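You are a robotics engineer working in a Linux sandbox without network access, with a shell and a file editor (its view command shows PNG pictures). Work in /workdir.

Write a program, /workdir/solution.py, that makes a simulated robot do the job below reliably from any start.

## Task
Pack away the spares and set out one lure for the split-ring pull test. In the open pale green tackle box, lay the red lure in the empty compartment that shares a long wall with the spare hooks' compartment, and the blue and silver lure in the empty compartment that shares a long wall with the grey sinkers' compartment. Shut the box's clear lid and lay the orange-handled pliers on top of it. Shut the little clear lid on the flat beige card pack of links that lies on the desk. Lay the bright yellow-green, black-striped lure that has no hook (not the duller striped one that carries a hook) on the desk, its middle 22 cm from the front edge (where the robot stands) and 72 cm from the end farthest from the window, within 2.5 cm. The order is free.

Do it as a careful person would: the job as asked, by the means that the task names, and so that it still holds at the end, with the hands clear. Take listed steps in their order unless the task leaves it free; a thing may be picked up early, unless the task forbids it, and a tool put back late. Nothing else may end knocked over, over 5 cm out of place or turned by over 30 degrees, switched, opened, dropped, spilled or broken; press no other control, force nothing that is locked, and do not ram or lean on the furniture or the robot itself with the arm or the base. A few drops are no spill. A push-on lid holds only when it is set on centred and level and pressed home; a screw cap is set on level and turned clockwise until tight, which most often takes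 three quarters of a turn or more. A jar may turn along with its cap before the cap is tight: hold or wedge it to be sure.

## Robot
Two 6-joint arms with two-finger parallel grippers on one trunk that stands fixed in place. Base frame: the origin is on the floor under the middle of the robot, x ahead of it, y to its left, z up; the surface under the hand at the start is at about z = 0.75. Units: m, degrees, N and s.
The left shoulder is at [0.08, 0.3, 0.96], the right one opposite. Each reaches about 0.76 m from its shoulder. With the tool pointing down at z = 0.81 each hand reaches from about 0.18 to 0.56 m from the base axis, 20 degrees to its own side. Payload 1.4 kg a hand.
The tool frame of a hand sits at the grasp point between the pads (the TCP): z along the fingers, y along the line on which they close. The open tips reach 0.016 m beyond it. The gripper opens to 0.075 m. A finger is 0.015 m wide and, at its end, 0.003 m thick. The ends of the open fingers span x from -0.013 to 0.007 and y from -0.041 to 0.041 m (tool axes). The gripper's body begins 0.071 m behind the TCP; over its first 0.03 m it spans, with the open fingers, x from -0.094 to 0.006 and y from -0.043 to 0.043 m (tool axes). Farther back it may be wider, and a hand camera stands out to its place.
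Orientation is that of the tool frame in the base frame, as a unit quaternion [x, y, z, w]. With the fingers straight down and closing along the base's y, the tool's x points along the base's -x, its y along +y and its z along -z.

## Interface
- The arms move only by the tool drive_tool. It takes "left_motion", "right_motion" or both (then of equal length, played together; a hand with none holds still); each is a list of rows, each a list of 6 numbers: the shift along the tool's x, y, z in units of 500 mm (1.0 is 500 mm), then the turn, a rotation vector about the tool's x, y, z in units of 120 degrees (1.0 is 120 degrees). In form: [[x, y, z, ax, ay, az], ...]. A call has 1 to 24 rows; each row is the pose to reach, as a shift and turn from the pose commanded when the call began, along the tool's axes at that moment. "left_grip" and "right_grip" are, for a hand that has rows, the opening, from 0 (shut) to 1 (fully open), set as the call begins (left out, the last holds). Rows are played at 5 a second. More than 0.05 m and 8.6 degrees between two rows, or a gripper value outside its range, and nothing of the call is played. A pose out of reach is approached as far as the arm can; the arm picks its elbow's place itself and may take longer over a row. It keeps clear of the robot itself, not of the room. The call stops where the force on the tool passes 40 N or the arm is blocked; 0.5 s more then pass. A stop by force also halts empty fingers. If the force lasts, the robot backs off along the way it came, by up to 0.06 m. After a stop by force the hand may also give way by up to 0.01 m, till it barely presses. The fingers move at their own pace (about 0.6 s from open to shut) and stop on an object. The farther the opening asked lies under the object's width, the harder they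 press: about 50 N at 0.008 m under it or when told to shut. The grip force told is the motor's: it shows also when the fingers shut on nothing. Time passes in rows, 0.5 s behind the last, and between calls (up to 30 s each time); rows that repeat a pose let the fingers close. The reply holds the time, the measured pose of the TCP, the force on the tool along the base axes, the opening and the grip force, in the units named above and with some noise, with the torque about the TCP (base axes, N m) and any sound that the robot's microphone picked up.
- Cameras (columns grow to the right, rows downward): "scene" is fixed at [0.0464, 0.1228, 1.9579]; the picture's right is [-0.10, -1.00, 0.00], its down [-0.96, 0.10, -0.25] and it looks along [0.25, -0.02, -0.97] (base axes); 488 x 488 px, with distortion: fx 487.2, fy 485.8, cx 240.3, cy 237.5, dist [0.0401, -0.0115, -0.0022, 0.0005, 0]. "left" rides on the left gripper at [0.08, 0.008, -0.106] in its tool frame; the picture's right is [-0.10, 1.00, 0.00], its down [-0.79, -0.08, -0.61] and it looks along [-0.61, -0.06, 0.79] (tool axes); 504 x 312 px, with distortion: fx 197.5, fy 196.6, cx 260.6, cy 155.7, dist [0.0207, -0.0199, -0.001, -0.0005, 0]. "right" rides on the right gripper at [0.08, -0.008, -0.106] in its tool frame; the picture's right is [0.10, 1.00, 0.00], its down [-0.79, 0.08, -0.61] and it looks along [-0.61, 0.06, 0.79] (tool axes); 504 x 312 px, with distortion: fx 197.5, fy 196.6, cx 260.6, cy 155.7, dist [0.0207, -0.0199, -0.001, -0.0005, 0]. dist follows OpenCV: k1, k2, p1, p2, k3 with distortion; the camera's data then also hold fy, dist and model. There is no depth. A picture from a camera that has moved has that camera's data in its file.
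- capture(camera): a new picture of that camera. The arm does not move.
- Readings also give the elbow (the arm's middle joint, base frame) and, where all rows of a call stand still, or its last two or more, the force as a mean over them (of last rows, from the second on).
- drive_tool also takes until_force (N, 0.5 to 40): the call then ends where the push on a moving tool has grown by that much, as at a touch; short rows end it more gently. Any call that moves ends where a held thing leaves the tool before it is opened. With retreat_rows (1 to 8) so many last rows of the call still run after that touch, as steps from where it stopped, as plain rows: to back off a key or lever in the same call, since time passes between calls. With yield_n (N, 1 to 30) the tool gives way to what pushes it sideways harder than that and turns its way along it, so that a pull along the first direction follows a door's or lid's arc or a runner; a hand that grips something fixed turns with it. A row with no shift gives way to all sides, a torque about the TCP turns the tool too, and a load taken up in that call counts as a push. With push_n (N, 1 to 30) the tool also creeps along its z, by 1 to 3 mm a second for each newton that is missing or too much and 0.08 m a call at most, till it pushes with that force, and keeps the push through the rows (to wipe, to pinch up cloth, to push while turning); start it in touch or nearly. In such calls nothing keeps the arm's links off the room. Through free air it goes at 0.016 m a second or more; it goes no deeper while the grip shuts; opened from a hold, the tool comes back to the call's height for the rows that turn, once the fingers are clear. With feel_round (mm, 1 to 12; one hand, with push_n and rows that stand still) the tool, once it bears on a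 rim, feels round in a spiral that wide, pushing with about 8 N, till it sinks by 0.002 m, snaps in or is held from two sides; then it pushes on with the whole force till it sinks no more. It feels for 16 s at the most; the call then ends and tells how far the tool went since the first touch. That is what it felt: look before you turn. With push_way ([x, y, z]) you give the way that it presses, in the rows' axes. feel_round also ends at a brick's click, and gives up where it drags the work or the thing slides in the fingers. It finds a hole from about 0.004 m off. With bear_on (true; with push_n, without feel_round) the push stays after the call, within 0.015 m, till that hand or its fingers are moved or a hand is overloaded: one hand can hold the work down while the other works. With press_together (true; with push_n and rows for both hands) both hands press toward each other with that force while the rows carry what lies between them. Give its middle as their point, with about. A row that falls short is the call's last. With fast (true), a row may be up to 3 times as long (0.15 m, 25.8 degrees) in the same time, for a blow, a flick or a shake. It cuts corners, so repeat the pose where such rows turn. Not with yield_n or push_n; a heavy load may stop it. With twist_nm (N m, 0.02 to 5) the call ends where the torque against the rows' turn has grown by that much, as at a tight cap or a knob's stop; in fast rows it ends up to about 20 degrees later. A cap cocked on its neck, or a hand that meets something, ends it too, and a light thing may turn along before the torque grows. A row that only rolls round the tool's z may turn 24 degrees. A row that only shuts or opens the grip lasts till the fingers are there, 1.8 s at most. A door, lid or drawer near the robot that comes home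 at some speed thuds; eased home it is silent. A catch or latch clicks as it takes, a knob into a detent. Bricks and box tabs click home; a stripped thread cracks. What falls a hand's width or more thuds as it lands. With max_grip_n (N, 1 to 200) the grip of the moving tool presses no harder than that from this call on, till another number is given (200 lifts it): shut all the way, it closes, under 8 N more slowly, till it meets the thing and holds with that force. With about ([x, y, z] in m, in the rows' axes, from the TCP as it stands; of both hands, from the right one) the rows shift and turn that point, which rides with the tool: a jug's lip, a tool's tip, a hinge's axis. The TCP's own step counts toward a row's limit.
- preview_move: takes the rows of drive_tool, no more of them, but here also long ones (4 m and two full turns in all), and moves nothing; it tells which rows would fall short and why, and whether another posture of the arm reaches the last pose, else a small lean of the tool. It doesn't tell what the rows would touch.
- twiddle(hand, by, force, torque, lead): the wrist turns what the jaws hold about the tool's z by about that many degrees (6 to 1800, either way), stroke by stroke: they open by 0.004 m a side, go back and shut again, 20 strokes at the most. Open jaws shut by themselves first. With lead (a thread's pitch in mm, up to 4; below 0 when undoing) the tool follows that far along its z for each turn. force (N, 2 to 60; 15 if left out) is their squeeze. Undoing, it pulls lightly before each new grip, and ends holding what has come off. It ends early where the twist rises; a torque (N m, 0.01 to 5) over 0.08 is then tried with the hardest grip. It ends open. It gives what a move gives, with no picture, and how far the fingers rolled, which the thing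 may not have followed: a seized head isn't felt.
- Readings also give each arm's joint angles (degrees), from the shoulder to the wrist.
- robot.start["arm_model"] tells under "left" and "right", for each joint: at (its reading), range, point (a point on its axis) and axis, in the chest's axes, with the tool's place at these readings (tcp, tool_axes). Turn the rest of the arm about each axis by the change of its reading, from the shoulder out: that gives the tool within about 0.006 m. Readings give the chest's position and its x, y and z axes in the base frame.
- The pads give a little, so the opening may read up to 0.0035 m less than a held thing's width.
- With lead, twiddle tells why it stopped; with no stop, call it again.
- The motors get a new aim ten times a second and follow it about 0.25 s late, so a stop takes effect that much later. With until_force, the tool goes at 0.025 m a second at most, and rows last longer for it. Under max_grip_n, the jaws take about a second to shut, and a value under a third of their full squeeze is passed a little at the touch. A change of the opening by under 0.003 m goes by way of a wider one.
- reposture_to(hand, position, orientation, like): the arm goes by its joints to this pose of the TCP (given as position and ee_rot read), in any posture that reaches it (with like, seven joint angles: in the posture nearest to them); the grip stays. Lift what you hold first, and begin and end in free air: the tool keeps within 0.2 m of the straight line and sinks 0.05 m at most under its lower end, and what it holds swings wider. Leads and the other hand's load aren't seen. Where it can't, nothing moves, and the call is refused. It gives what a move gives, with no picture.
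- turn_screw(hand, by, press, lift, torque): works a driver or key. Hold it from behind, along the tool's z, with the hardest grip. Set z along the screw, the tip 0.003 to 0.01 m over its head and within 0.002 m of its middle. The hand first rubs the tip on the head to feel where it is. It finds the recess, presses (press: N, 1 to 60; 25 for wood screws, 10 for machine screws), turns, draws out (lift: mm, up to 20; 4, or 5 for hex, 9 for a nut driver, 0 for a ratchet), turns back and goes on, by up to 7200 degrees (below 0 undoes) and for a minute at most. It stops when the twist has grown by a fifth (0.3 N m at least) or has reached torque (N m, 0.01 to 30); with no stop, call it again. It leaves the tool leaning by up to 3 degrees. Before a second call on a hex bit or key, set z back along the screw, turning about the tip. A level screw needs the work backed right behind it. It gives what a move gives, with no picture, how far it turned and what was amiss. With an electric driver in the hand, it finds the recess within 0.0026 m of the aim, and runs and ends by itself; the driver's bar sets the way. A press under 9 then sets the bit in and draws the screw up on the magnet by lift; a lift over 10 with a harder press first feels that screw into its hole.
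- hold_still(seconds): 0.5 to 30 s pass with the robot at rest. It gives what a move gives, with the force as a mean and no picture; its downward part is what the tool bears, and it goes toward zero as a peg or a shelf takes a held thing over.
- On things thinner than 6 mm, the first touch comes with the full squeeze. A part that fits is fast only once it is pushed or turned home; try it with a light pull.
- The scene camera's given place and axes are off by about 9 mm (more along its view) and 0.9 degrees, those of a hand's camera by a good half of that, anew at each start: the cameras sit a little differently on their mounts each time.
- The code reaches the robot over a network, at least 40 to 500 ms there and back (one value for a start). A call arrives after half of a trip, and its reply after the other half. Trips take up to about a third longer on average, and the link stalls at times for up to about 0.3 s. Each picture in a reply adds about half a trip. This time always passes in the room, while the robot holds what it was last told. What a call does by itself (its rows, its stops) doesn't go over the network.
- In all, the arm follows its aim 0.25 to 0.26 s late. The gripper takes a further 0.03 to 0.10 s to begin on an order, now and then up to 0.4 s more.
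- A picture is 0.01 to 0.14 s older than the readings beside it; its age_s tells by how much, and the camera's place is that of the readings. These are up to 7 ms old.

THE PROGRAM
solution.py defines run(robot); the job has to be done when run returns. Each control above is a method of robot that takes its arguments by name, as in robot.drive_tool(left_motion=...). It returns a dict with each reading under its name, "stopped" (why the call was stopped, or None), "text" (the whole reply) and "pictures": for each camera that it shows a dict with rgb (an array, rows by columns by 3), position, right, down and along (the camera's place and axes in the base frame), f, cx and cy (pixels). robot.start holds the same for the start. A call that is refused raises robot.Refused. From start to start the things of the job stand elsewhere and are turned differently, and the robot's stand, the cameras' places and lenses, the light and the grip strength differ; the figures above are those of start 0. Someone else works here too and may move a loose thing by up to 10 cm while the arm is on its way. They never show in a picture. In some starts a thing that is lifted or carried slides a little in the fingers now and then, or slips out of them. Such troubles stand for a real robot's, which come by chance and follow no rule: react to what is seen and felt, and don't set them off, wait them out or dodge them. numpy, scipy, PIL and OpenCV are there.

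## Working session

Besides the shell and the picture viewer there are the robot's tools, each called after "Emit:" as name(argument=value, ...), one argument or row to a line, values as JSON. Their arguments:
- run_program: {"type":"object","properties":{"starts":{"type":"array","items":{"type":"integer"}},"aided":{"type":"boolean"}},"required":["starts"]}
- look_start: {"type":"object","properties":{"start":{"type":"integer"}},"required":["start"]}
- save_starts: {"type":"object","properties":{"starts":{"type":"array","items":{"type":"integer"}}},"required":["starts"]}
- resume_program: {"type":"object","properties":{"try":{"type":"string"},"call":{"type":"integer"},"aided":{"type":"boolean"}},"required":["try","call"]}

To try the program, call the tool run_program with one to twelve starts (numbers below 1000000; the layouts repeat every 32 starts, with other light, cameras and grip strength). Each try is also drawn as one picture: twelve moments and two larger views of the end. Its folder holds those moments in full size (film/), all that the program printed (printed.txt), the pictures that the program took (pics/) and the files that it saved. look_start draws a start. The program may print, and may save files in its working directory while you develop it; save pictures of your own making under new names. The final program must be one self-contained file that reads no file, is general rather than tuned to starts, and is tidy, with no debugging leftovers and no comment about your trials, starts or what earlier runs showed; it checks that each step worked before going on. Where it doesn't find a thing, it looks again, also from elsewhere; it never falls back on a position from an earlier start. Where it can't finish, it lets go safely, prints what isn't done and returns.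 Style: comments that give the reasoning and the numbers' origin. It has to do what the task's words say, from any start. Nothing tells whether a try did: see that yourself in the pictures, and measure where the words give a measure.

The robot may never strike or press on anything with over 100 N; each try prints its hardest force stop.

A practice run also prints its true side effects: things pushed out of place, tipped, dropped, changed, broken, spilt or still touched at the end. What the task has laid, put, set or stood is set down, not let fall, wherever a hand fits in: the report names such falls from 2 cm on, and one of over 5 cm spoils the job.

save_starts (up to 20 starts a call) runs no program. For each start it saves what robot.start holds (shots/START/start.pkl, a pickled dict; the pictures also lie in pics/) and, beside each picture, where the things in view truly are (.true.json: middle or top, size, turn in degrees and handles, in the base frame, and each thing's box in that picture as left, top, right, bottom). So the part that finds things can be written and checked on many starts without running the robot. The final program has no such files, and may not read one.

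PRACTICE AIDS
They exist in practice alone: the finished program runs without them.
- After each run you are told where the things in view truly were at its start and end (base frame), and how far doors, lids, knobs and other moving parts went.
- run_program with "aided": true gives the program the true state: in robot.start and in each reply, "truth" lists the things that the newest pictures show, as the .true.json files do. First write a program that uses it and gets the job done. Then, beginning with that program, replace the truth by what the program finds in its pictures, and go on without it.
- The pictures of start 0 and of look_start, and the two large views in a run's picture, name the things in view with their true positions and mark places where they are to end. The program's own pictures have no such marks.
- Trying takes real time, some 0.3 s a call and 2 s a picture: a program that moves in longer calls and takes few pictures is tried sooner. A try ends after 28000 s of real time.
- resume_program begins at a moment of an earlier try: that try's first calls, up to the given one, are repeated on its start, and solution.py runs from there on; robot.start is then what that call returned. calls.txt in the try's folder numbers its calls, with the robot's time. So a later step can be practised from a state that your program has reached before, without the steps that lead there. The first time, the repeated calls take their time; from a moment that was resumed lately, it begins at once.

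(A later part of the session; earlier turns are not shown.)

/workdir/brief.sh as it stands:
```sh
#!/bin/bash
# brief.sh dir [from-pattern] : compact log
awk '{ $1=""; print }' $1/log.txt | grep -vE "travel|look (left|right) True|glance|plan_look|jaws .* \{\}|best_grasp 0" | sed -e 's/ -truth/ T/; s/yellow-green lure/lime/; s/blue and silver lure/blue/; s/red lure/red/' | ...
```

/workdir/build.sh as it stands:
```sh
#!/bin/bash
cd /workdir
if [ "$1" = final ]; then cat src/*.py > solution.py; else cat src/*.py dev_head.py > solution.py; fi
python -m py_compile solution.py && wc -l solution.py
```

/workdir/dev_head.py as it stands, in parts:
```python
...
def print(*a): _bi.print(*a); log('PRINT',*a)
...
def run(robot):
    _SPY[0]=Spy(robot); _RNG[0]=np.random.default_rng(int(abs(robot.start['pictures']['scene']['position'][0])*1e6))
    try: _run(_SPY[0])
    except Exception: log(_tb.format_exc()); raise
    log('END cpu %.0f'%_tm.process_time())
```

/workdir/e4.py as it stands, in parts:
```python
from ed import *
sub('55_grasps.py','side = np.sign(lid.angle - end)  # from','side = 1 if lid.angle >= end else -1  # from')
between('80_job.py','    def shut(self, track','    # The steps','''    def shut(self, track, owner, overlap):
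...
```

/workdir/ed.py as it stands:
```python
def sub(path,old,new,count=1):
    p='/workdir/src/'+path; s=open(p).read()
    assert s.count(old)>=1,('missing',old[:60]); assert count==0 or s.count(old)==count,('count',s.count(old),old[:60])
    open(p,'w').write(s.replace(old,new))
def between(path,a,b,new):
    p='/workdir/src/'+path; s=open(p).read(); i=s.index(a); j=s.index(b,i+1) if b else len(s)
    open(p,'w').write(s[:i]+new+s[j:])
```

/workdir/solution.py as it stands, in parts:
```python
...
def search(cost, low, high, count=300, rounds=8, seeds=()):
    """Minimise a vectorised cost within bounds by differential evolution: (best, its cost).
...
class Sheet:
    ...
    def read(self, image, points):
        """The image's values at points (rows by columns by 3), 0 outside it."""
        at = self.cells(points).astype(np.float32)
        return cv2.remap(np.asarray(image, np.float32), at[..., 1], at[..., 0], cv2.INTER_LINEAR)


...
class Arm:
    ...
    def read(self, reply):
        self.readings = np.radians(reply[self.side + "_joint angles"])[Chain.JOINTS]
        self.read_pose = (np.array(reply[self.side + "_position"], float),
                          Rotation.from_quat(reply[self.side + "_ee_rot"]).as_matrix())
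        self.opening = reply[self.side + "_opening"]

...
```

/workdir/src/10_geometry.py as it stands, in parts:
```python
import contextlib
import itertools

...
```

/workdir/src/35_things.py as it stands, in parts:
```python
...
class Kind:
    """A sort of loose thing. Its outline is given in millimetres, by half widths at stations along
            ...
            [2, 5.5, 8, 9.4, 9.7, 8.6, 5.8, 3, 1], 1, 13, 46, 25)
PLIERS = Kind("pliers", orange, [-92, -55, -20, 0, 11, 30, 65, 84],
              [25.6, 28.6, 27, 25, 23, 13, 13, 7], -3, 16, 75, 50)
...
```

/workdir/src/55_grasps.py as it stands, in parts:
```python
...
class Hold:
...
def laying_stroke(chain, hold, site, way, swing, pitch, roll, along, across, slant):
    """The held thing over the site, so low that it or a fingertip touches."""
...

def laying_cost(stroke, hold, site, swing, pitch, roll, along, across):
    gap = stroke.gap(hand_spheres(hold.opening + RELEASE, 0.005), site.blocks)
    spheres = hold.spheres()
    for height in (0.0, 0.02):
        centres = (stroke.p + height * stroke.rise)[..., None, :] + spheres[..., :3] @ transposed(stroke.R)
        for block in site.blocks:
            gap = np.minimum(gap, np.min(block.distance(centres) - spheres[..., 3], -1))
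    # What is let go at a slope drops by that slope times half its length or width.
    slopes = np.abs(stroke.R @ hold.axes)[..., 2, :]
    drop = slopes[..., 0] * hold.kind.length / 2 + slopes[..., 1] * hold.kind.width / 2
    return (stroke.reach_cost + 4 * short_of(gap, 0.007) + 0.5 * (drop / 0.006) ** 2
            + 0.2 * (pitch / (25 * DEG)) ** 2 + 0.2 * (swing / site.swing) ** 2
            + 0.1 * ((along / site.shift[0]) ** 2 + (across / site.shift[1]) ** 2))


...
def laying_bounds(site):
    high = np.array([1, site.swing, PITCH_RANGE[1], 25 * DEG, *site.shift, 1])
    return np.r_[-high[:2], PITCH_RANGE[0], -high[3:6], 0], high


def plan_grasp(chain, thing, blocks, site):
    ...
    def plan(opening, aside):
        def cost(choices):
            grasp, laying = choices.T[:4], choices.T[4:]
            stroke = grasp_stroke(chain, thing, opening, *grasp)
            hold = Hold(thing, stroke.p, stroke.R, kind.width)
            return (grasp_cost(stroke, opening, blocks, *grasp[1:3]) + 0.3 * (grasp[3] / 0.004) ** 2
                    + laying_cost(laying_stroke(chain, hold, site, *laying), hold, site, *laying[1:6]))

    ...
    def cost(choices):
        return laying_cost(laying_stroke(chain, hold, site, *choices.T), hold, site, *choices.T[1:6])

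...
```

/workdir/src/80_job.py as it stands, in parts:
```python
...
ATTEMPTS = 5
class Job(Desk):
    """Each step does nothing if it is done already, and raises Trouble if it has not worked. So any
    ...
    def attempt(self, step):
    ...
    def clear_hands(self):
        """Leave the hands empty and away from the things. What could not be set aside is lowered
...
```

```bash
cd /workdir && cat src/80_job.py; ls; ls runs
```

```text
# ---------------------------------------------------------------------------------------------
# The job
# ---------------------------------------------------------------------------------------------

LURE_FROM_FRONT, LURE_FROM_END = 0.22, 0.72
LURE_WITHIN = 0.013  # half of the task's 2.5 cm; the other half is left for errors of measuring
ATTEMPTS = 5


class Job(Desk):
    """Each step does nothing if it is done already, and raises Trouble if it has not worked. So any
    surprise is met in one way: back off, see afresh where things lie, and do the step again."""

    def __init__(self, robot):
        super().__init__(robot)
        self.muddled = False
        self.missed = None  # where a thing was last looked for in vain
        self.laid = set()  # the kinds that a hand has set down, and not taken since

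    def attempt(self, step):
        for _ in range(ATTEMPTS):
            try:
                if self.muddled:
                    self.recover()
                step()
                return True
            except Trouble as trouble:
                print(f"Trouble: {trouble}.")
                self.muddled = True
        return False

    def recover(self):
        for arm in self.arms:
            arm.back_off()
            if arm.hold is not None:
                self.set_aside(arm)
        if self.scene is not None:
            self.things.clear()
            self.survey()
        self.muddled = False

    def sighting(self, name, expected, seen):
        """The thing as a close look has shown it. Glare or the arm itself may hide it from there:
        if it is missed a second time, after a survey has found it unmoved, that place holds."""
        if seen is None:
            missed, self.missed = self.missed, expected
            if missed is None or not missed.lies_as(expected, 0.008, 5 * DEG):
                raise Trouble(f"cannot see the {name} in the place expected")
        return seen or expected

    # Taking and laying

    def best_grasp(self, thing, site):
        """(cost, arm, grasp) for moving the thing to the site in one go."""
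        blocks = self.blocks(thing.kind, self.box.compartment_at(thing.centre))
        best = np.inf, None, None
        for arm in self.arms_for(thing.centre, site.centre):
            cost, grasp = plan_grasp(arm.chain, thing, blocks, site)
            if cost < best[0]:
                best = cost, arm, grasp
            if cost < EASY:
                break
        return best

    def plan_move(self, thing, site):
        """(arm, grasp, stop): where no one grasp serves, the thing goes by way of a free stop."""
        cost, arm, grasp = self.best_grasp(thing, site)
        if cost > DOABLE:
            self.survey()
            for stop in itertools.islice(self.free_sites(thing.kind, (thing.centre + site.centre) / 2), 16):
                first = self.best_grasp(thing, stop)
                there = Thing(thing.kind, stop.at(-thing.kind.middle, 0, thing.kind.thickness / 2), stop.yaw)
                if first[0] < DOABLE and self.best_grasp(there, site)[0] < DOABLE - 0.5:
                    return *first[1:], stop
        if cost > HOPELESS:
            raise Trouble(f"no hand can bring the {thing.kind.name} to its place")
        return arm, grasp, None

    def take(self, arm, kind, grasp):
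        """Pick the thing up. It is looked at twice on the way down; if it no longer lies as the
        grasp was planned for, the answer is False."""
        planned = self.things[kind]
        self.make_way_for(arm)
        arm.grip = grasp[0] / FULL_OPENING
        arm.travel(grasp_stroke(arm.chain, planned, *grasp).hover, self.blocks())
        trim = None
        for heights, shift in (([0.025], 0.015), ([0.01, 0.0], 0.008)):
            thing = self.things[kind] = self.sighting(kind.name, planned, self.spot(arm.look(), kind))
            if not thing.lies_as(planned, shift, 15 * DEG):
                arm.back_off()
                return False
            planned = thing
            trim = arm.descend(grasp_stroke(arm.chain, thing, *grasp), heights, trim)
        # Under 8 N the jaws shut slowly, and do not roll a rounded lure onto its edge.
        arm.set_jaws(0.0, max_grip_n=7)
        if thing.grip_x > 0:  # that has shut the open pliers, to be taken afresh where they balance
            arm.set_jaws(0.0, max_grip_n=15)
            arm.set_jaws(grasp[0])
            arm.back_off()
            self.spot(arm.look(), kind)
            return False
        arm.set_jaws(0.0, max_grip_n=kind.squeeze)
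        if not THINNEST < arm.opening < kind.width + 0.012:
            arm.set_jaws(grasp[0])
            raise Trouble(f"the jaws did not close on the {kind.name}")
        arm.hold = Hold(self.things.pop(kind), *arm.pose, arm.opening)
        self.laid.discard(kind)
        arm.back_off()
        return True

    def lay(self, arm, site_now):
        """Lay the held thing on the site that site_now gives, which moves with the box."""
        kind = arm.hold.kind
        for _ in range(3):
            site = site_now()
            cost, laying = plan_laying(arm.chain, arm.hold, site)
            if cost > HOPELESS:
                raise Trouble(f"there is no room to lay the {kind.name} as it is held")
            arm.travel(laying_stroke(arm.chain, arm.hold, site, *laying).hover, self.blocks(), self.front)
            view = arm.look()
            if self.box.compartment_at(site.centre):
                self.sighting("box", self.box, self.track_box(view) or self.track_box(self.glance()))
            if site_now().lies_as(site, 0.008, 4 * DEG):
                break
        else:
            raise Trouble("the box does not stay put")
        stroke = laying_stroke(arm.chain, arm.hold, site_now(), *laying)
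        arm.descend(stroke, [0.035, 0.015, 0.0])
        self.let_go(arm)
        self.spot(arm.look(), kind)

    def let_go(self, arm):
        hold, arm.hold = arm.hold, None
        p, R = arm.pose
        along = R @ hold.axes[:, 0]
        self.things[hold.kind] = Thing(hold.kind, p + R @ hold.centre, np.arctan2(along[1], along[0]))
        arm.set_jaws(arm.opening + RELEASE + 0.002)  # the pads had given by 2 mm
        self.laid.add(hold.kind)
        arm.back_off()

    def set_aside(self, arm):
        """Lay what the hand holds on the nearest free site that it can reach."""
        for site in itertools.islice(self.free_sites(arm.hold.kind, arm.pose[0]), 16):
            if plan_laying(arm.chain, arm.hold, site)[0] < DOABLE:
                return self.lay(arm, lambda: site)
        raise Trouble(f"there is no free place for the {arm.hold.kind.name}")

    def bring(self, kind, site_now, is_there):
        """Move the thing until it is seen to be there. What has slipped and merely fallen there is
        laid afresh, if a hand fits in."""
        for _ in range(5):
            thing = self.thing(kind)
            if is_there(thing) and (kind in self.laid or self.best_grasp(thing, site_now())[0] > DOABLE):
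                return
            arm, grasp, stop = self.plan_move(thing, site_now())
            if kind in self.things and self.take(arm, kind, grasp):
                self.lay(arm, site_now if stop is None else lambda: stop)
                if kind not in self.things:
                    self.survey()
        raise Trouble(f"the {kind.name} has not come to lie in its place")

    # Lids

    def swing(self, track, owner, end, overlap):
        """Swing the lid of the box or the pack to the angle end with a fingertip: (arm, Push).
        track finds the lid's owner anew in a picture."""
        for _ in range(3):
            plans = [(*plan_push(arm.chain, owner.lid, end, overlap, [owner.body()]), arm)
                     for arm in self.arms_for(owner.centre)]
            cost, push, arm = min(plans + [(2 * HOPELESS, None, None)], key=lambda plan: plan[0])
            if push is None:
                raise Trouble("no hand can reach the lid")
            self.make_way_for(arm)
            arm.set_jaws(0.0)
            arm.travel(push.q[0], self.blocks())
            planned, owner = owner, self.sighting("lid", owner, track(arm.look()) or track(self.glance()))
            if owner.lies_as(planned, 0.006, 4 * DEG) and abs(owner.lid.angle - planned.lid.angle) < 6 * DEG:
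                arm.way_back = push.p[0], push.R[0]
                arm.follow(push.q[1:], 0.05)
                return arm, push
        raise Trouble("the lid does not stay put")

    def shut(self, track, owner, overlap):
        """Swing the lid down and press it home; the answer is whether it was heard to come home.
        The arm is soft: aiming 14 and 28 mm under the lid presses with some 7 and 14 N."""
        before = sum(arm.sounds for arm in self.arms)
        arm, push = self.swing(track, owner, 0.0, overlap)
        p, R = push.p[-1], push.R[-1]
        arm.way_back = p + 0.04 * UP, R
        for depth in (0.014, 0.028):
            sounds = arm.sounds
            arm.glide(p - depth * UP, R, 0.03)
            if arm.sounds > sounds:
                break
        # A fingertip on a shut lid is within 4 mm of p. Beside the pack's lid it would be 10 mm
        # lower, and with a lure under the box's lid 11 mm higher.
        if abs(p[2] - arm.pose[0][2]) > 0.007:
            raise Trouble("the lid did not go home")
        arm.back_off()
        return sum(arm.sounds for arm in self.arms) > before

    # The steps

    def get_bearings(self):
        if self.scene is None:
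            self.calibrate()
            self.survey()
        self.inspect_box()
        self.find_edges()

    def pack_lure(self, kind, neighbour):
        # The compartments' long walls run along the box's x, so such neighbours differ in y.
        x, y = next(signs for signs, held in self.held_in.items() if held == neighbour)
        signs = x, -y

        def site(box=None):
            box = box or self.box
            return Site(box.compartment(signs), box.yaw, (0.008, 0.015), 35 * DEG, box.blocks(signs))

        def is_there(lure):
            ends = lure.at(kind.stations[[0, -1]], 0) - self.box.compartment(signs)
            return np.all(np.abs(ends @ self.box.axes)[:, :2] < TackleBox.COMPARTMENT / 2 + 0.004)

        lure = self.thing(kind)
        if is_there(lure) and (kind in self.laid or self.box.is_shut()):
            return
        if self.box.is_shut():
            raise Trouble("the box's lid has fallen shut")
        # An upright lid crowds the hand. It is opened wider if that helps, but stays 6 degrees
        # (13 mm at the finger) short of its stop, where the box would slide.
        wide = TackleBox(self.box.centre, self.box.yaw, TackleBox.LID_STOP - 6 * DEG)
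        if self.box.lid.angle < wide.lid.angle - 6 * DEG:
            cost = self.best_grasp(lure, site())[0]
            if cost > EASY and self.best_grasp(lure, site(wide))[0] < cost - 0.4:
                arm, _ = self.swing(self.track_box, self.box, wide.lid.angle, (0.022, 0.022))
                self.box.lid.angle = wide.lid.angle
                arm.back_off()
        self.bring(kind, site, is_there)

    def pack_red_lure(self):
        self.pack_lure(RED, "hooks")

    def pack_blue_lure(self):
        self.pack_lure(BLUE, "sinkers")

    def shut_box(self):
        # With the arms parked, the scene camera shows whether both lures are still in.
        if not self.box.is_shut():
            self.survey()
            self.pack_red_lure()
            self.pack_blue_lure()
            self.see_lid()
        self.shut(self.track_box, self.box, (0.018, 0.022))
        self.box.lid.angle = 0.0
        self.see_lid()
        if not self.box.is_shut():
            raise Trouble("the box's lid is still open")

    def lay_pliers(self):
        def site():
            return Site(self.box.at(0, 0, TackleBox.LID_TOP), self.box.yaw, (0.012, 0.015), 50 * DEG, [])

        # With their middle 40 mm or more from the lid's edges, the pliers cannot tip off.
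        self.bring(PLIERS, site, lambda pliers: np.all(
            np.abs(self.box.local(pliers.middle())[:2]) < TackleBox.SIZE[:2] / 2 - 0.04))

    def shut_pack(self):
        # Its lid is too clear to be seen, so a push that brings no snap is made once more.
        for _ in range(2):
            self.pack = self.pack or self.seek("pack of links", find_pack)
            if not any(self.track_pack(view) for view in self.looks_at(self.pack.corners(), 0.2)):
                self.pack = None
                raise Trouble("the pack of links is not where it was")
            if self.shut(self.track_pack, self.pack, (0.012, 0.01)):
                break
        self.pack.lid.angle = 0.0

    def set_out_lure(self):
        goal = self.point_at(LURE_FROM_FRONT, LURE_FROM_END)
        yaw = self.thing(LIME).yaw
        self.bring(LIME, lambda: Site(goal, yaw, (0.002, 0.002), 45 * DEG, self.blocks(LIME)),
                   lambda lure: np.hypot(*(lure.middle() - goal)[:2]) < LURE_WITHIN)

    def check_again(self):
        """With the hands clear, see that the two things that lie in the open are still in place."""
        self.survey()
        self.lay_pliers()
        self.set_out_lure()

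    def clear_hands(self):
        """Leave the hands empty and away from the things. What could not be set aside is lowered
        till it touches, where it is."""
        self.muddled = False
        for arm in self.arms:
            arm.back_off()
            if arm.hold is not None:
                arm.way_back = p, R = arm.pose
                with contextlib.suppress(Trouble):
                    arm.glide(np.r_[p[:2], DESK_Z], R, 0.025, until_force=8)
                if arm.hold is not None:
                    self.let_go(arm)
        self.make_way_for(None)


def run(robot):
    job = Job(robot)
    red, blue, box, pliers, pack, lure = steps = [
        ("lay the red lure beside the hooks", job.pack_red_lure),
        ("lay the blue and silver lure beside the sinkers", job.pack_blue_lure),
        ("shut the box", job.shut_box),
        ("lay the pliers on its lid", job.lay_pliers),
        ("shut the pack of links", job.shut_pack),
        # This comes last, as the pliers may lie on the lure's place.
        ("set out the yellow-green lure", job.set_out_lure)]
    needs = {box: [red, blue], pliers: [box]}
    done = []
    if job.attempt(job.get_bearings):
        for step in steps:
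            if all(need in done for need in needs.get(step, [])) and job.attempt(step[1]):
                done.append(step)
        if done == steps and not job.attempt(job.check_again):
            print("Not sure that the pliers and the yellow-green lure are still in place.")
    if job.muddled:
        job.attempt(job.recover)
    for _ in range(ATTEMPTS):
        with contextlib.suppress(Trouble):
            job.clear_hands()
            break
    for step in steps:
        if step not in done:
            print(f"Not done: {step[0]}.")
__pycache__
brief.sh
build.sh
dev_aided.py
dev_head.py
e1.py
e2.py
e3.py
e4.py
ed.py
ld.py
lib
lidv.py
mont.py
o1.txt
o2.txt
ov.py
pics
runs
shots
show.py
solution.py
src
start0
t1.py
t10.py
t11.py
t12.py
t13.py
t14.py
t15.py
t16.py
t17.py
t18.py
t19.py
t2.py
t20.py
t3.py
t4.py
t5.py
t6.py
t7.py
t8.py
t9.py
v
003_start0
004_start0
005_start0
006_start0
007_start0
008_start0
009_start1
010_start14
010_start18
010_start2
010_start7
011_start3
011_start34
011_start4
011_start5
011_start6
011_start8
012_start10
012_start11
012_start12
012_start34
012_start4
012_start9
013_start13
013_start15
013_start16
013_start17
014_start16
014_start19
014_start20
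014_start21
014_start22
014_start23
015_start19
015_start20
015_start21
015_start22
015_start23
016_start24
016_start25
016_start26
016_start27
016_start28
016_start29
```

```bash
cd /workdir && cat ed.py && cat dev_head.py && ./build.sh final && python - <<'EOF'
import ast, re, collections
src=open('solution.py').read()
t=ast.parse(src)
names=set()
for n in ast.walk(t):
    if isinstance(n,(ast.FunctionDef,ast.ClassDef)): names.add(n.name)
    if isinstance(n,ast.Name) and isinstance(n.ctx,ast.Store): names.add(n.id)
    if isinstance(n,ast.Attribute) and isinstance(n.ctx,ast.Store): names.add(n.attr)
    if isinstance(n,ast.arg): names.add(n.arg)
loads=collections.Counter()
for n in ast.walk(t):
    if isinstance(n,ast.Name) and isinstance(n.ctx,ast.Load): loads[n.id]+=1
    if isinstance(n,ast.Attribute) and isinstance(n.ctx,ast.Load): loads[n.attr]+=1
print([n for n in names if not loads[n]])
# per function unused locals
for f in ast.walk(t):
    if isinstance(f,ast.FunctionDef):
        st={n.id for n in ast.walk(f) if isinstance(n,ast.Name) and isinstance(n.ctx,ast.Store)}|{a.arg for a in f.args.args}
        ld={n.id for n in ast.walk(f) if isinstance(n,ast.Name) and isinstance(n.ctx,ast.Load)}
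        u=st-ld-{'_','self'}
        if u: print(f.name,u)
print(max(len(l) for l in src.splitlines()), sum(len(l)>110 for l in src.splitlines()))
print([l for l in src.splitlines() if re.search(r'\b(trial|start \d|starts|earlier|run \d|truth|open\(|debug)',l)])
EOF
```

```text
def sub(path,old,new,count=1):
    p='/workdir/src/'+path; s=open(p).read()
    assert s.count(old)>=1,('missing',old[:60]); assert count==0 or s.count(old)==count,('count',s.count(old),old[:60])
    open(p,'w').write(s.replace(old,new))
def between(path,a,b,new):
    p='/workdir/src/'+path; s=open(p).read(); i=s.index(a); j=s.index(b,i+1) if b else len(s)
    open(p,'w').write(s[:i]+new+s[j:])
import pickle as _pk, time as _tm, traceback as _tb, builtins as _bi
_LOG=open('log.txt','w'); _T0=_tm.time(); TRUTH={}; _SPY=[None]
np.set_printoptions(linewidth=200,suppress=True,precision=4)
def log(*a):
    s=_SPY[0]
    _bi.print('%4.0f c%-3d t%-4.0f'%(_tm.time()-_T0,s.n if s else 0,s.t if s else 0),*a,file=_LOG,flush=True)
def print(*a): _bi.print(*a); log('PRINT',*a)
def mm(v): return '('+' '.join('%.1f'%(1000*x) for x in v)+')'
def dg(v): return '('+' '.join('%.1f'%(x/DEG) for x in np.atleast_1d(v))+')'
class Spy:
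    def __init__(s,robot): s.r=robot; s.start=robot.start; s.Refused=robot.Refused; s.n=0; s.t=0; s.note(robot.start)
    def note(s,r):
        for t in r.get('truth') or []: TRUTH[t['name']]=t
    def __getattr__(s,name):
        def f(**k):
            r=getattr(s.r,name)(**k); s.n+=1; s.note(r); s.last=r; s.t=r.get('time',s.t)
            known=('time','left_','right_','chest','left joints','right joints')
            extra=[l for l in r['text'].split('\n') if not l.startswith(known) and l!='taken']
            if extra: log('   call',name,extra)
            return r
        return f
def record(robot,view,**k):
    pic=next(iter(robot.last['pictures'].values()))
    with open('rec.pkl','ab') as f: _pk.dump(dict(call=robot.n,pic=pic,p=view.p,R=view.R,clear=np.packbits(view.clear),truth=robot.last.get('truth'),**k),f)
def after(cls,name,say):
    old=getattr(cls,name)
    def new(*a,**k):
        r=old(*a,**k)
        try: say(r,*a,**k)
        except Exception as e: log('logfail',name,repr(e))
        return r
    setattr(cls,name,new)
def before(cls,name,say):
    old=getattr(cls,name)
    def new(*a,**k):
        try: say(*a,**k)
        except Exception as e: log('logfail',name,repr(e))
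        return old(*a,**k)
    setattr(cls,name,new)
NAMES={RED:'red lure',BLUE:'blue lure',LIME:'lime lure',PLIERS:'pliers'}
def vs(th):
    if th is None: return 'None'
    t=TRUTH.get(NAMES[th.kind]); s='%s %s'%(mm(th.middle()),dg(th.yaw))
    return s+(' -truth %s %s'%(mm(th.middle()-t['centre']),dg(wrapped(th.yaw-t['yaw']*DEG))) if t else '')
_upd=Calibration.update
def _update(self,miss,slopes,noise):
    self.dev_miss=miss; _upd(self,miss,slopes,noise)
Calibration.update=_update
def _look(v,self):
    m=getattr(self.calibration,'dev_miss',np.zeros(6))
    log('look',self.side,v.fitted,*((mm(m[:3]),dg(m[3:])) if v.fitted else ()),'at',mm(self.pose[0]))
    record(self.robot,v,side=self.side,pose=self.pose,q=self.readings,opening=self.opening,read_pose=self.read_pose,hold=self.hold and (self.hold.kind.name,self.hold.centre,self.hold.axes),mount=self.calibration.mounted(self.side,*v.mount))
after(Arm,'look',_look)
after(Desk,'glance',lambda v,self:(log('glance'),record(self.robot,v,side='scene')))
after(Desk,'spot',lambda r,self,view,kind:log('  spot',kind.name,vs(r),r and '%.2f'%PATTERNS[kind][r.spread].rate(view,r),r and r.spread and dg(r.spread) or ''))
def _box(r,self,view):
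    t=TRUTH.get('tackle box')
    log('  box',r and (mm(r.centre),dg(r.yaw),dg(r.lid.angle),'%.2f'%BOX_PATTERN.score(view,r.centre[None],r.axes[None])[0]),*(('-truth',mm((r.centre-t['centre'])[:2]),dg(wrapped(r.yaw-t['yaw']*DEG)),TRUTH.get('tackle box lid',{}).get('now')) if r and t else ()))
after(Desk,'track_box',_box)
def _pack(r,self,view):
    t=TRUTH.get('small link pack')
    log('  pack',r and (mm(r.centre),dg(r.yaw),'%.2f'%PACK_PATTERN.score(view,r.centre[None],r.axes[None])[0]),*(('-truth',mm((r.centre-t['centre'])[:2]),dg(wrapped(r.yaw-t['yaw']*DEG-np.pi))) if r and t else ()))
after(Desk,'track_pack',_pack)
after(Desk,'inspect_box',lambda r,self:log('held',self.held_in))
after(Desk,'find_edges',lambda r,self:log('edges',self.front,self.end,'goal',mm(self.point_at(0.22,0.72)),TRUTH.get('desk front',{}).get('top')))
after(Desk,'calibrate',lambda r,self:log('calibrated scene',mm(self.calibration.x[:3]),dg(self.calibration.x[3:6])))
before(Job,'attempt',lambda self,step:log('=====',step.__name__))
before(Job,'recover',lambda self:log('== recover'))
before(Job,'set_aside',lambda self,arm:log('== set aside'))
after(Job,'best_grasp',lambda r,self,thing,site:log('  best_grasp %.2f'%r[0],r[1] and (r[1].side,mm(r[2][:1]),'%.1f'%r[2][1],dg(np.array(r[2][2:4])),mm(r[2][4:]))))
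after(Job,'plan_move',lambda r,self,thing,site:log('plan_move',thing.kind.name,r[0].side,r[2] and ('stop',mm(r[2].centre),dg(r[2].yaw))))
after(Job,'take',lambda r,self,arm,kind,grasp:log('take',r,'opening %.1f'%(1000*arm.opening),arm.hold and mm(arm.hold.centre)))
before(Job,'let_go',lambda self,arm:log('let_go opening %.1f'%(1000*arm.opening),mm(arm.pose[0]),self.robot.last.get(arm.side+'_force')))
def _jaws(r,self,o,**k): log('  jaws %.1f -> %.1f'%(1000*o,1000*self.opening),k,self.robot.last.get(self.side+'_grip_force'))
after(Arm,'set_jaws',_jaws)
def _glide(r,self,p,R,speed=0.08,trim=np.zeros(6),**k):
    m=self.miss(p,R); log('  glide',self.side,mm(p),'miss',mm(m[:3]),dg(m[3:]),'F',self.robot.last.get(self.side+'_force'),'o %.1f'%(1000*self.opening))
after(Arm,'glide',_glide)
def _travel(r,self,posture,blocks,edge=None):
    p,R=self.chain.forward(posture)[:2]; m=self.miss(p,R); log('  travel',self.side,mm(p),'miss',mm(m[:3]),dg(m[3:]),'o %.1f'%(1000*self.opening))
after(Arm,'travel',_travel)
def wrap(name,say):
    old=globals()[name]
    def new(*a,**k):
        r=old(*a,**k); say(r,*a,**k); return r
    globals()[name]=new
wrap('plan_laying',lambda r,*a:log('  plan_laying %.2f'%r[0],'%.1f'%r[1][0],dg(r[1][1:4]),mm(r[1][4:6]),'%.1f'%r[1][6]))
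wrap('plan_push',lambda r,*a:log('  plan_push %.2f'%r[0]))
wrap('plan_look',lambda r,*a:log('  plan_look %.2f'%r[0]))
wrap('contents',lambda r,v,b,s:None)
after(Job,'swing',lambda r,self,track,owner,end,overlap:log('swung',r[0].side,mm(r[1].p[-1]),'miss',mm(r[0].miss(r[1].p[-1],r[1].R[-1])[:3])))
def _laid(r,self,arm):
    k=[k for k in self.things][-1]; self.dev_laid=self.things[k]; log('  laid',k.name,vs(self.things[k]))
after(Job,'let_go',_laid)
FAULTS=False
_RNG=[None]; _ARMED={}
_take=Job.take
def _take2(self,arm,kind,grasp):
    r=_take(self,arm,kind,grasp)
    if r and FAULTS and kind not in _ARMED:
        g=_RNG[0]; _ARMED[kind]=f=g.choice(['slip','slide','none'])
        if f=='slide':
            d=np.array([g.uniform(-0.012,0.012),0,g.uniform(-0.006,0)]); a=g.uniform(-10,10)*DEG
            arm.hold.centre=arm.hold.centre+d; arm.hold.axes=turn(1,a)@arm.hold.axes; log('FAULT slide',mm(d),dg(a))
    return r
Job.take=_take2
_MOVED=set(); _plan_move=Job.plan_move
def _plan_move2(self,thing,site):
    k=thing.kind; g=_RNG[0]
    if FAULTS and k not in _MOVED:
        _MOVED.add(k)
        if g.uniform()<0.35:
            for _ in range(30):
                d=np.r_[g.uniform(-0.07,0.07,2),0]; t=Thing(k,thing.centre+d,thing.yaw+g.uniform(-0.8,0.8))
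                if min(b.distance(t.at(*k.outline().T)).min() for b in self.blocks(k))>0.02 and (t.centre-self.front[0])@self.front[1]>0.04 and self.best_grasp(t,site)[0]<DOABLE:
                    thing=self.things[k]=t; log('FAULT move',mm(d)); break
    return _plan_move(self,thing,site)
Job.plan_move=_plan_move2
_follow=Arm.follow
def _follow2(self,postures,speed,trim=np.zeros(6),**k):
    if self.hold is not None and _ARMED.get(self.hold.kind)=='slip' and len(postures)>30:
        _ARMED[self.hold.kind]='done'; n=int(_RNG[0].uniform(0.4,1)*len(postures))
        _follow(self,postures[:n],speed,trim[:n]); log('FAULT slip at',n,mm(self.pose[0]))
        self.robot.drive_tool(**{self.side+'_motion':[[0]*6]*3,self.side+'_grip':min(1,(self.opening+0.02)/0.075)})
        self.robot.drive_tool(**{self.side+'_motion':[[0]*6]*5,self.side+'_grip':0})
        postures=postures[n-1:n+1]; trim=trim[n-1:n+1]
    return _follow(self,postures,speed,trim,**k)
Arm.follow=_follow2
_run=run
def run(robot):
    _SPY[0]=Spy(robot); _RNG[0]=np.random.default_rng(int(abs(robot.start['pictures']['scene']['position'][0])*1e6))
    try: _run(_SPY[0])
    except Exception: log(_tb.format_exc()); raise
    log('END cpu %.0f'%_tm.process_time())
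2050 solution.py
['run', '_']
anything {'view'}
laying_cost {'roll'}
run {'lure', 'pack'}
swing {'cost'}
119 10
['    """A shut fingertip\'s way along a lid\'s arc to the angle end, or a stack of such ways. It starts', "        # The picture starts at the tool's z and spans 50 degrees a side; the fingers fill its"]
```

```bash
cd /workdir && ls runs/016_start28 && cat runs/016_start28/printed.txt | tail -20; ./brief.sh runs/016_start28 | tail -60
```

```text
calls.txt
film
film.png
log.txt
pics
printed.txt
rec.pkl
solution.py
Trouble: the blue and silver lure slipped out of the fingers.
Trouble: the yellow-green lure slipped out of the fingers.
 c90 t314 box ('(493.9 -133.4 750.0)', '(269.9)', '(0.0)', '0.67') T (-4.1 -3.4) (-0.1) -0.0
 c91 t318 glide left (473.9 -112.3 845.7) miss (1.1 -5.3 4.7) (-1.2 -0.8 -0.6) F [-6.5, 6.9, -2.7] o 48.9
 c92 t320 glide left (477.3 -118.2 825.7) miss (0.3 -0.3 1.7) (-0.2 -0.2 0.2) F [-7.1, 6.2, -2.4] o 48.9
 c93 t321 glide left (479.9 -122.6 810.7) miss (-0.2 -0.0 -3.9) (0.3 0.4 0.1) F [-3.8, 4.3, -1.0] o 48.9
 c93 t321 let_go opening 48.9 (480.1 -122.6 814.6) [-3.8, 4.3, -1.0]
 c95 t326 glide left (470.4 -106.5 865.7) miss (-2.7 4.8 -3.9) (0.4 0.5 -0.0) F [6.5, -4.7, 0.5] o 57.9
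 c95 t326 laid pliers (482.3 -126.1 803.2) (116.4) T (-12.7 -11.1 6.2) (-0.6)
 c96 t326 spot pliers (483.9 -124.0 798.0) (116.8) T (-11.1 -9.0 1.0) (-0.2) 0.65
 c96 t326 ===== shut_pack
 c98 t333 pack ('(497.2 297.6 750.0)', '(89.6)', '0.92') T (-2.8 -2.4) (-0.4)
 c98 t333 plan_push 0.00
 c101 t341 pack ('(496.9 297.4 750.0)', '(89.8)', '0.88') T (-3.1 -2.6) (-0.2)
 c102 t345 swung left (544.1 295.1 778.2) miss (-1.9 1.7 -8.2)
 c103 t347 glide left (544.1 295.1 764.2) miss (-6.0 1.7 -13.9) (0.1 1.4 -0.2) F [2.2, -0.3, 3.0] o 0.0
 c104 t349 call drive_tool ['heard: thud']
 c104 t349 glide left (544.1 295.1 750.2) miss (-6.1 1.4 -24.9) (-0.0 1.8 -0.1) F [-4.6, -0.2, 7.1] o 0.0
 c105 t352 glide left (544.1 295.1 818.2) miss (1.9 1.4 -1.9) (0.1 -0.4 -0.2) F [-1.3, -0.4, -2.4] o 0.0
 c105 t352 ===== set_out_lure
 c105 t352 plan_move lime left None
 c108 t361 spot lime (444.8 201.4 756.5) (267.4) T (-2.2 -3.6 0.5) (-2.6) 0.93
 c109 t365 glide left (444.9 201.3 791.2) miss (-4.7 1.8 -10.2) (0.6 1.0 0.2) F [0.7, 0.3, 1.6] o 46.4
 c110 t365 spot lime (444.7 200.3 756.5) (267.8) T (-2.3 -4.7 0.5) (-2.2) 0.89
 c111 t368 glide left (444.7 200.7 776.2) miss (0.3 -0.8 2.5) (0.2 0.2 -0.1) F [-1.7, -0.7, 2.2] o 46.4
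 c112 t370 glide left (444.7 201.0 766.2) miss (1.2 -0.8 -0.5) (-0.3 -0.0 -0.0) F [-2.2, 0.8, 1.4] o 46.4
 c113 t373 jaws 0.0 -> 23.1 {'max_grip_n': 7} 5.9
 c114 t375 jaws 0.0 -> 22.6 {'max_grip_n': 25} 22.2
 c115 t378 glide left (444.7 199.3 821.2) miss (1.7 -1.3 -3.2) (-0.1 -0.4 0.0) F [-0.3, -0.7, -1.7] o 22.6
 c115 t378 take True opening 22.6 (0.7 -0.0 10.2)
 c115 t378 plan_laying 0.00 -0.9 (0.8 1.9 -1.2) (0.1 0.0) 0.3
 c116 t381 FAULT slip at 24 (537.8 176.9 839.8)
 c119 t388 PRINT Trouble: the lime slipped out of the fingers.
 c119 t388 == recover
 c121 t392 pack ('(499.4 297.9 750.0)', '(91.4)', '0.78') T (-3.6 -2.1) (-0.6)
 c121 t392 box ('(495.7 -133.8 750.0)', '(270.2)', '(0.0)', '0.65') T (-2.3 -3.8) (0.2) -0.0
 c121 t392 spot lime (543.6 178.0 756.5) (266.8) T (-1.4 -2.0 0.5) (-2.2) 0.85
 c121 t392 spot pliers (482.8 -120.4 798.0) (117.5) T (-12.2 -5.4 1.0) (0.5) 0.61
 c121 t392 plan_move lime left None
 c123 t413 spot lime (542.4 176.2 756.5) (266.7) T (-2.6 -3.8 0.5) (-2.3) 0.93
 c124 t416 glide left (542.1 176.9 791.3) miss (-1.2 -0.2 -6.1) (0.2 0.7 -0.2) F [3.6, 0.5, 0.5] o 45.9
 c125 t416 spot lime (542.1 176.0 756.5) (267.2) T (-2.9 -4.0 0.5) (-1.8) 0.91
 c126 t420 glide left (541.9 176.8 776.3) miss (0.3 0.3 1.1) (-0.0 -0.4 0.4) F [-1.9, 1.1, 0.0] o 45.9
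 c127 t422 glide left (542.0 176.9 766.3) miss (-0.9 0.5 -0.5) (-0.1 0.3 -0.1) F [3.9, 0.5, 1.3] o 45.6
 c128 t425 jaws 0.0 -> 22.8 {'max_grip_n': 7} 5.7
 c129 t426 jaws 0.0 -> 22.7 {'max_grip_n': 25} 21.8
 c130 t429 glide left (541.5 176.5 821.3) miss (3.5 -0.3 1.3) (-0.2 -1.0 0.0) F [2.7, -0.3, -2.1] o 22.7
 c130 t429 take True opening 22.7 (-0.0 0.0 10.1)
 c130 t429 plan_laying 0.01 0.5 (-2.5 0.5 4.1) (-0.1 0.1) 0.9
 c134 t441 glide left (562.3 166.8 802.0) miss (-0.6 -0.2 -3.8) (-0.0 0.5 -0.3) F [-5.2, 2.8, 0.5] o 22.7
 c135 t443 glide left (563.7 166.5 782.0) miss (-0.0 0.1 -0.2) (-0.2 -0.2 -0.1) F [-3.5, 0.9, 1.6] o 22.7
 c136 t445 glide left (564.6 166.3 767.0) miss (-1.6 0.9 -0.7) (0.2 0.4 0.4) F [0.7, -0.2, 1.6] o 22.7
 c136 t445 let_go opening 22.7 (566.2 165.4 767.7) [0.7, -0.2, 1.6]
 c138 t450 glide left (561.0 167.1 822.0) miss (1.9 -1.0 0.4) (-0.5 -0.8 0.3) F [-3.0, 1.0, -1.9] o 31.5
 c138 t450 laid lime (567.1 166.2 757.7) (83.9) T (-5.9 -5.8 1.7) (-2.1)
 c139 t450 spot lime (565.7 170.9 756.5) (84.5) T (-7.3 -1.1 0.5) (-1.5) 0.93
 c139 t450 ===== check_again
 c141 t457 pack ('(497.8 298.3 750.0)', '(91.7)', '0.79') T (-5.2 -1.7) (-0.3)
 c141 t457 box ('(495.3 -133.2 750.0)', '(270.7)', '(0.0)', '0.65') T (-2.7 -3.2) (0.7) -0.0
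 c141 t457 spot lime (566.1 170.7 756.5) (85.2) T (-6.9 -1.3 0.5) (-0.8) 0.83
 c141 t457 spot pliers (482.7 -121.0 798.0) (117.6) T (-12.3 -6.0 1.0) (0.6) 0.60
 c141 t457 END cpu 159
```

```bash
cd /workdir && cp -r src src_backup_016 && python - <<'EOF'
from ed import *
sub('10_geometry.py','import contextlib\n','''"""Pack away two spare lures, shut the tackle box and the pack of links, lay the pliers on the box
and set out the yellow-green lure.

The arms are soft and lie degrees from where they are read, so both are first calibrated against the
scene camera, on the grain of the desk's wood. The things are found by their colours and outlines.
Each grasp, laying and push is planned for the arm that has room for it, and the hand's camera looks
again just before the touch. After any surprise the robot backs off, sees afresh where things lie,
and does the step again.
"""

import contextlib
''')
sub('55_grasps.py','def laying_cost(stroke, hold, site, swing, pitch, roll, along, across):\n',
 'def laying_cost(chain, hold, site, laying):\n    _, swing, pitch, _, along, across, _ = laying\n    stroke = laying_stroke(chain, hold, site, *laying)\n')
sub('55_grasps.py','+ laying_cost(laying_stroke(chain, hold, site, *laying), hold, site, *laying[1:6]))','+ laying_cost(chain, hold, site, laying))')
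sub('55_grasps.py','''    def cost(choices):
        return laying_cost(laying_stroke(chain, hold, site, *choices.T), hold, site, *choices.T[1:6])

    return search(cost, *laying_bounds(site), 150, 12)[::-1]''','''    return search(lambda choices: laying_cost(chain, hold, site, choices.T), *laying_bounds(site), 150, 12)[::-1]''')
sub('35_things.py','Kind("pliers", orange,','Kind("pair of pliers", orange,')
sub('80_job.py','cost, push, arm = min(plans','_, push, arm = min(plans')
between('80_job.py','def run(robot):',None,'''def run(robot):
    job = Job(robot)
    # Each step with its words and the steps that it needs. The yellow-green lure comes last, as the
    # pliers may lie on its place.
    steps = [(job.pack_red_lure, "lay the red lure beside the hooks", []),
             (job.pack_blue_lure, "lay the blue and silver lure beside the sinkers", []),
             (job.shut_box, "shut the box", [job.pack_red_lure, job.pack_blue_lure]),
             (job.lay_pliers, "lay the pliers on its lid", [job.shut_box]),
             (job.shut_pack, "shut the pack of links", []),
             (job.set_out_lure, "set out the yellow-green lure", [])]
    done = []
    if job.attempt(job.get_bearings):
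        for step, _, needs in steps:
            if all(need in done for need in needs) and job.attempt(step):
                done.append(step)
        if len(done) == len(steps) and not job.attempt(job.check_again):
            print("Not sure that the pliers and the yellow-green lure are still in place.")
    if job.muddled:
        job.attempt(job.recover)
    for _ in range(ATTEMPTS):
        with contextlib.suppress(Trouble):
            job.clear_hands()
            break
    for step, words, _ in steps:
        if step not in done:
            print(f"Not done: {words}.")
''')
EOF
grep -n "laying_cost" src/*.py dev_head.py; ./build.sh final; awk 'length>110{print FILENAME": "FNR": "length}' src/*.py
```

```text
src/55_grasps.py:101:def laying_cost(chain, hold, site, laying):
src/55_grasps.py:138:                    + laying_cost(chain, hold, site, laying))
src/55_grasps.py:155:    return search(lambda choices: laying_cost(chain, hold, site, choices.T), *laying_bounds(site), 150, 12)[::-1]
2058 solution.py
src/20_views.py: 122: 119
src/30_calibration.py: 208: 112
src/40_finding.py: 102: 111
src/40_finding.py: 103: 114
src/40_finding.py: 117: 116
src/40_finding.py: 184: 118
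src/40_finding.py: 217: 118
src/55_grasps.py: 155: 113
src/55_grasps.py: 195: 111
src/60_arm.py: 49: 117
src/70_desk.py: 145: 119
```

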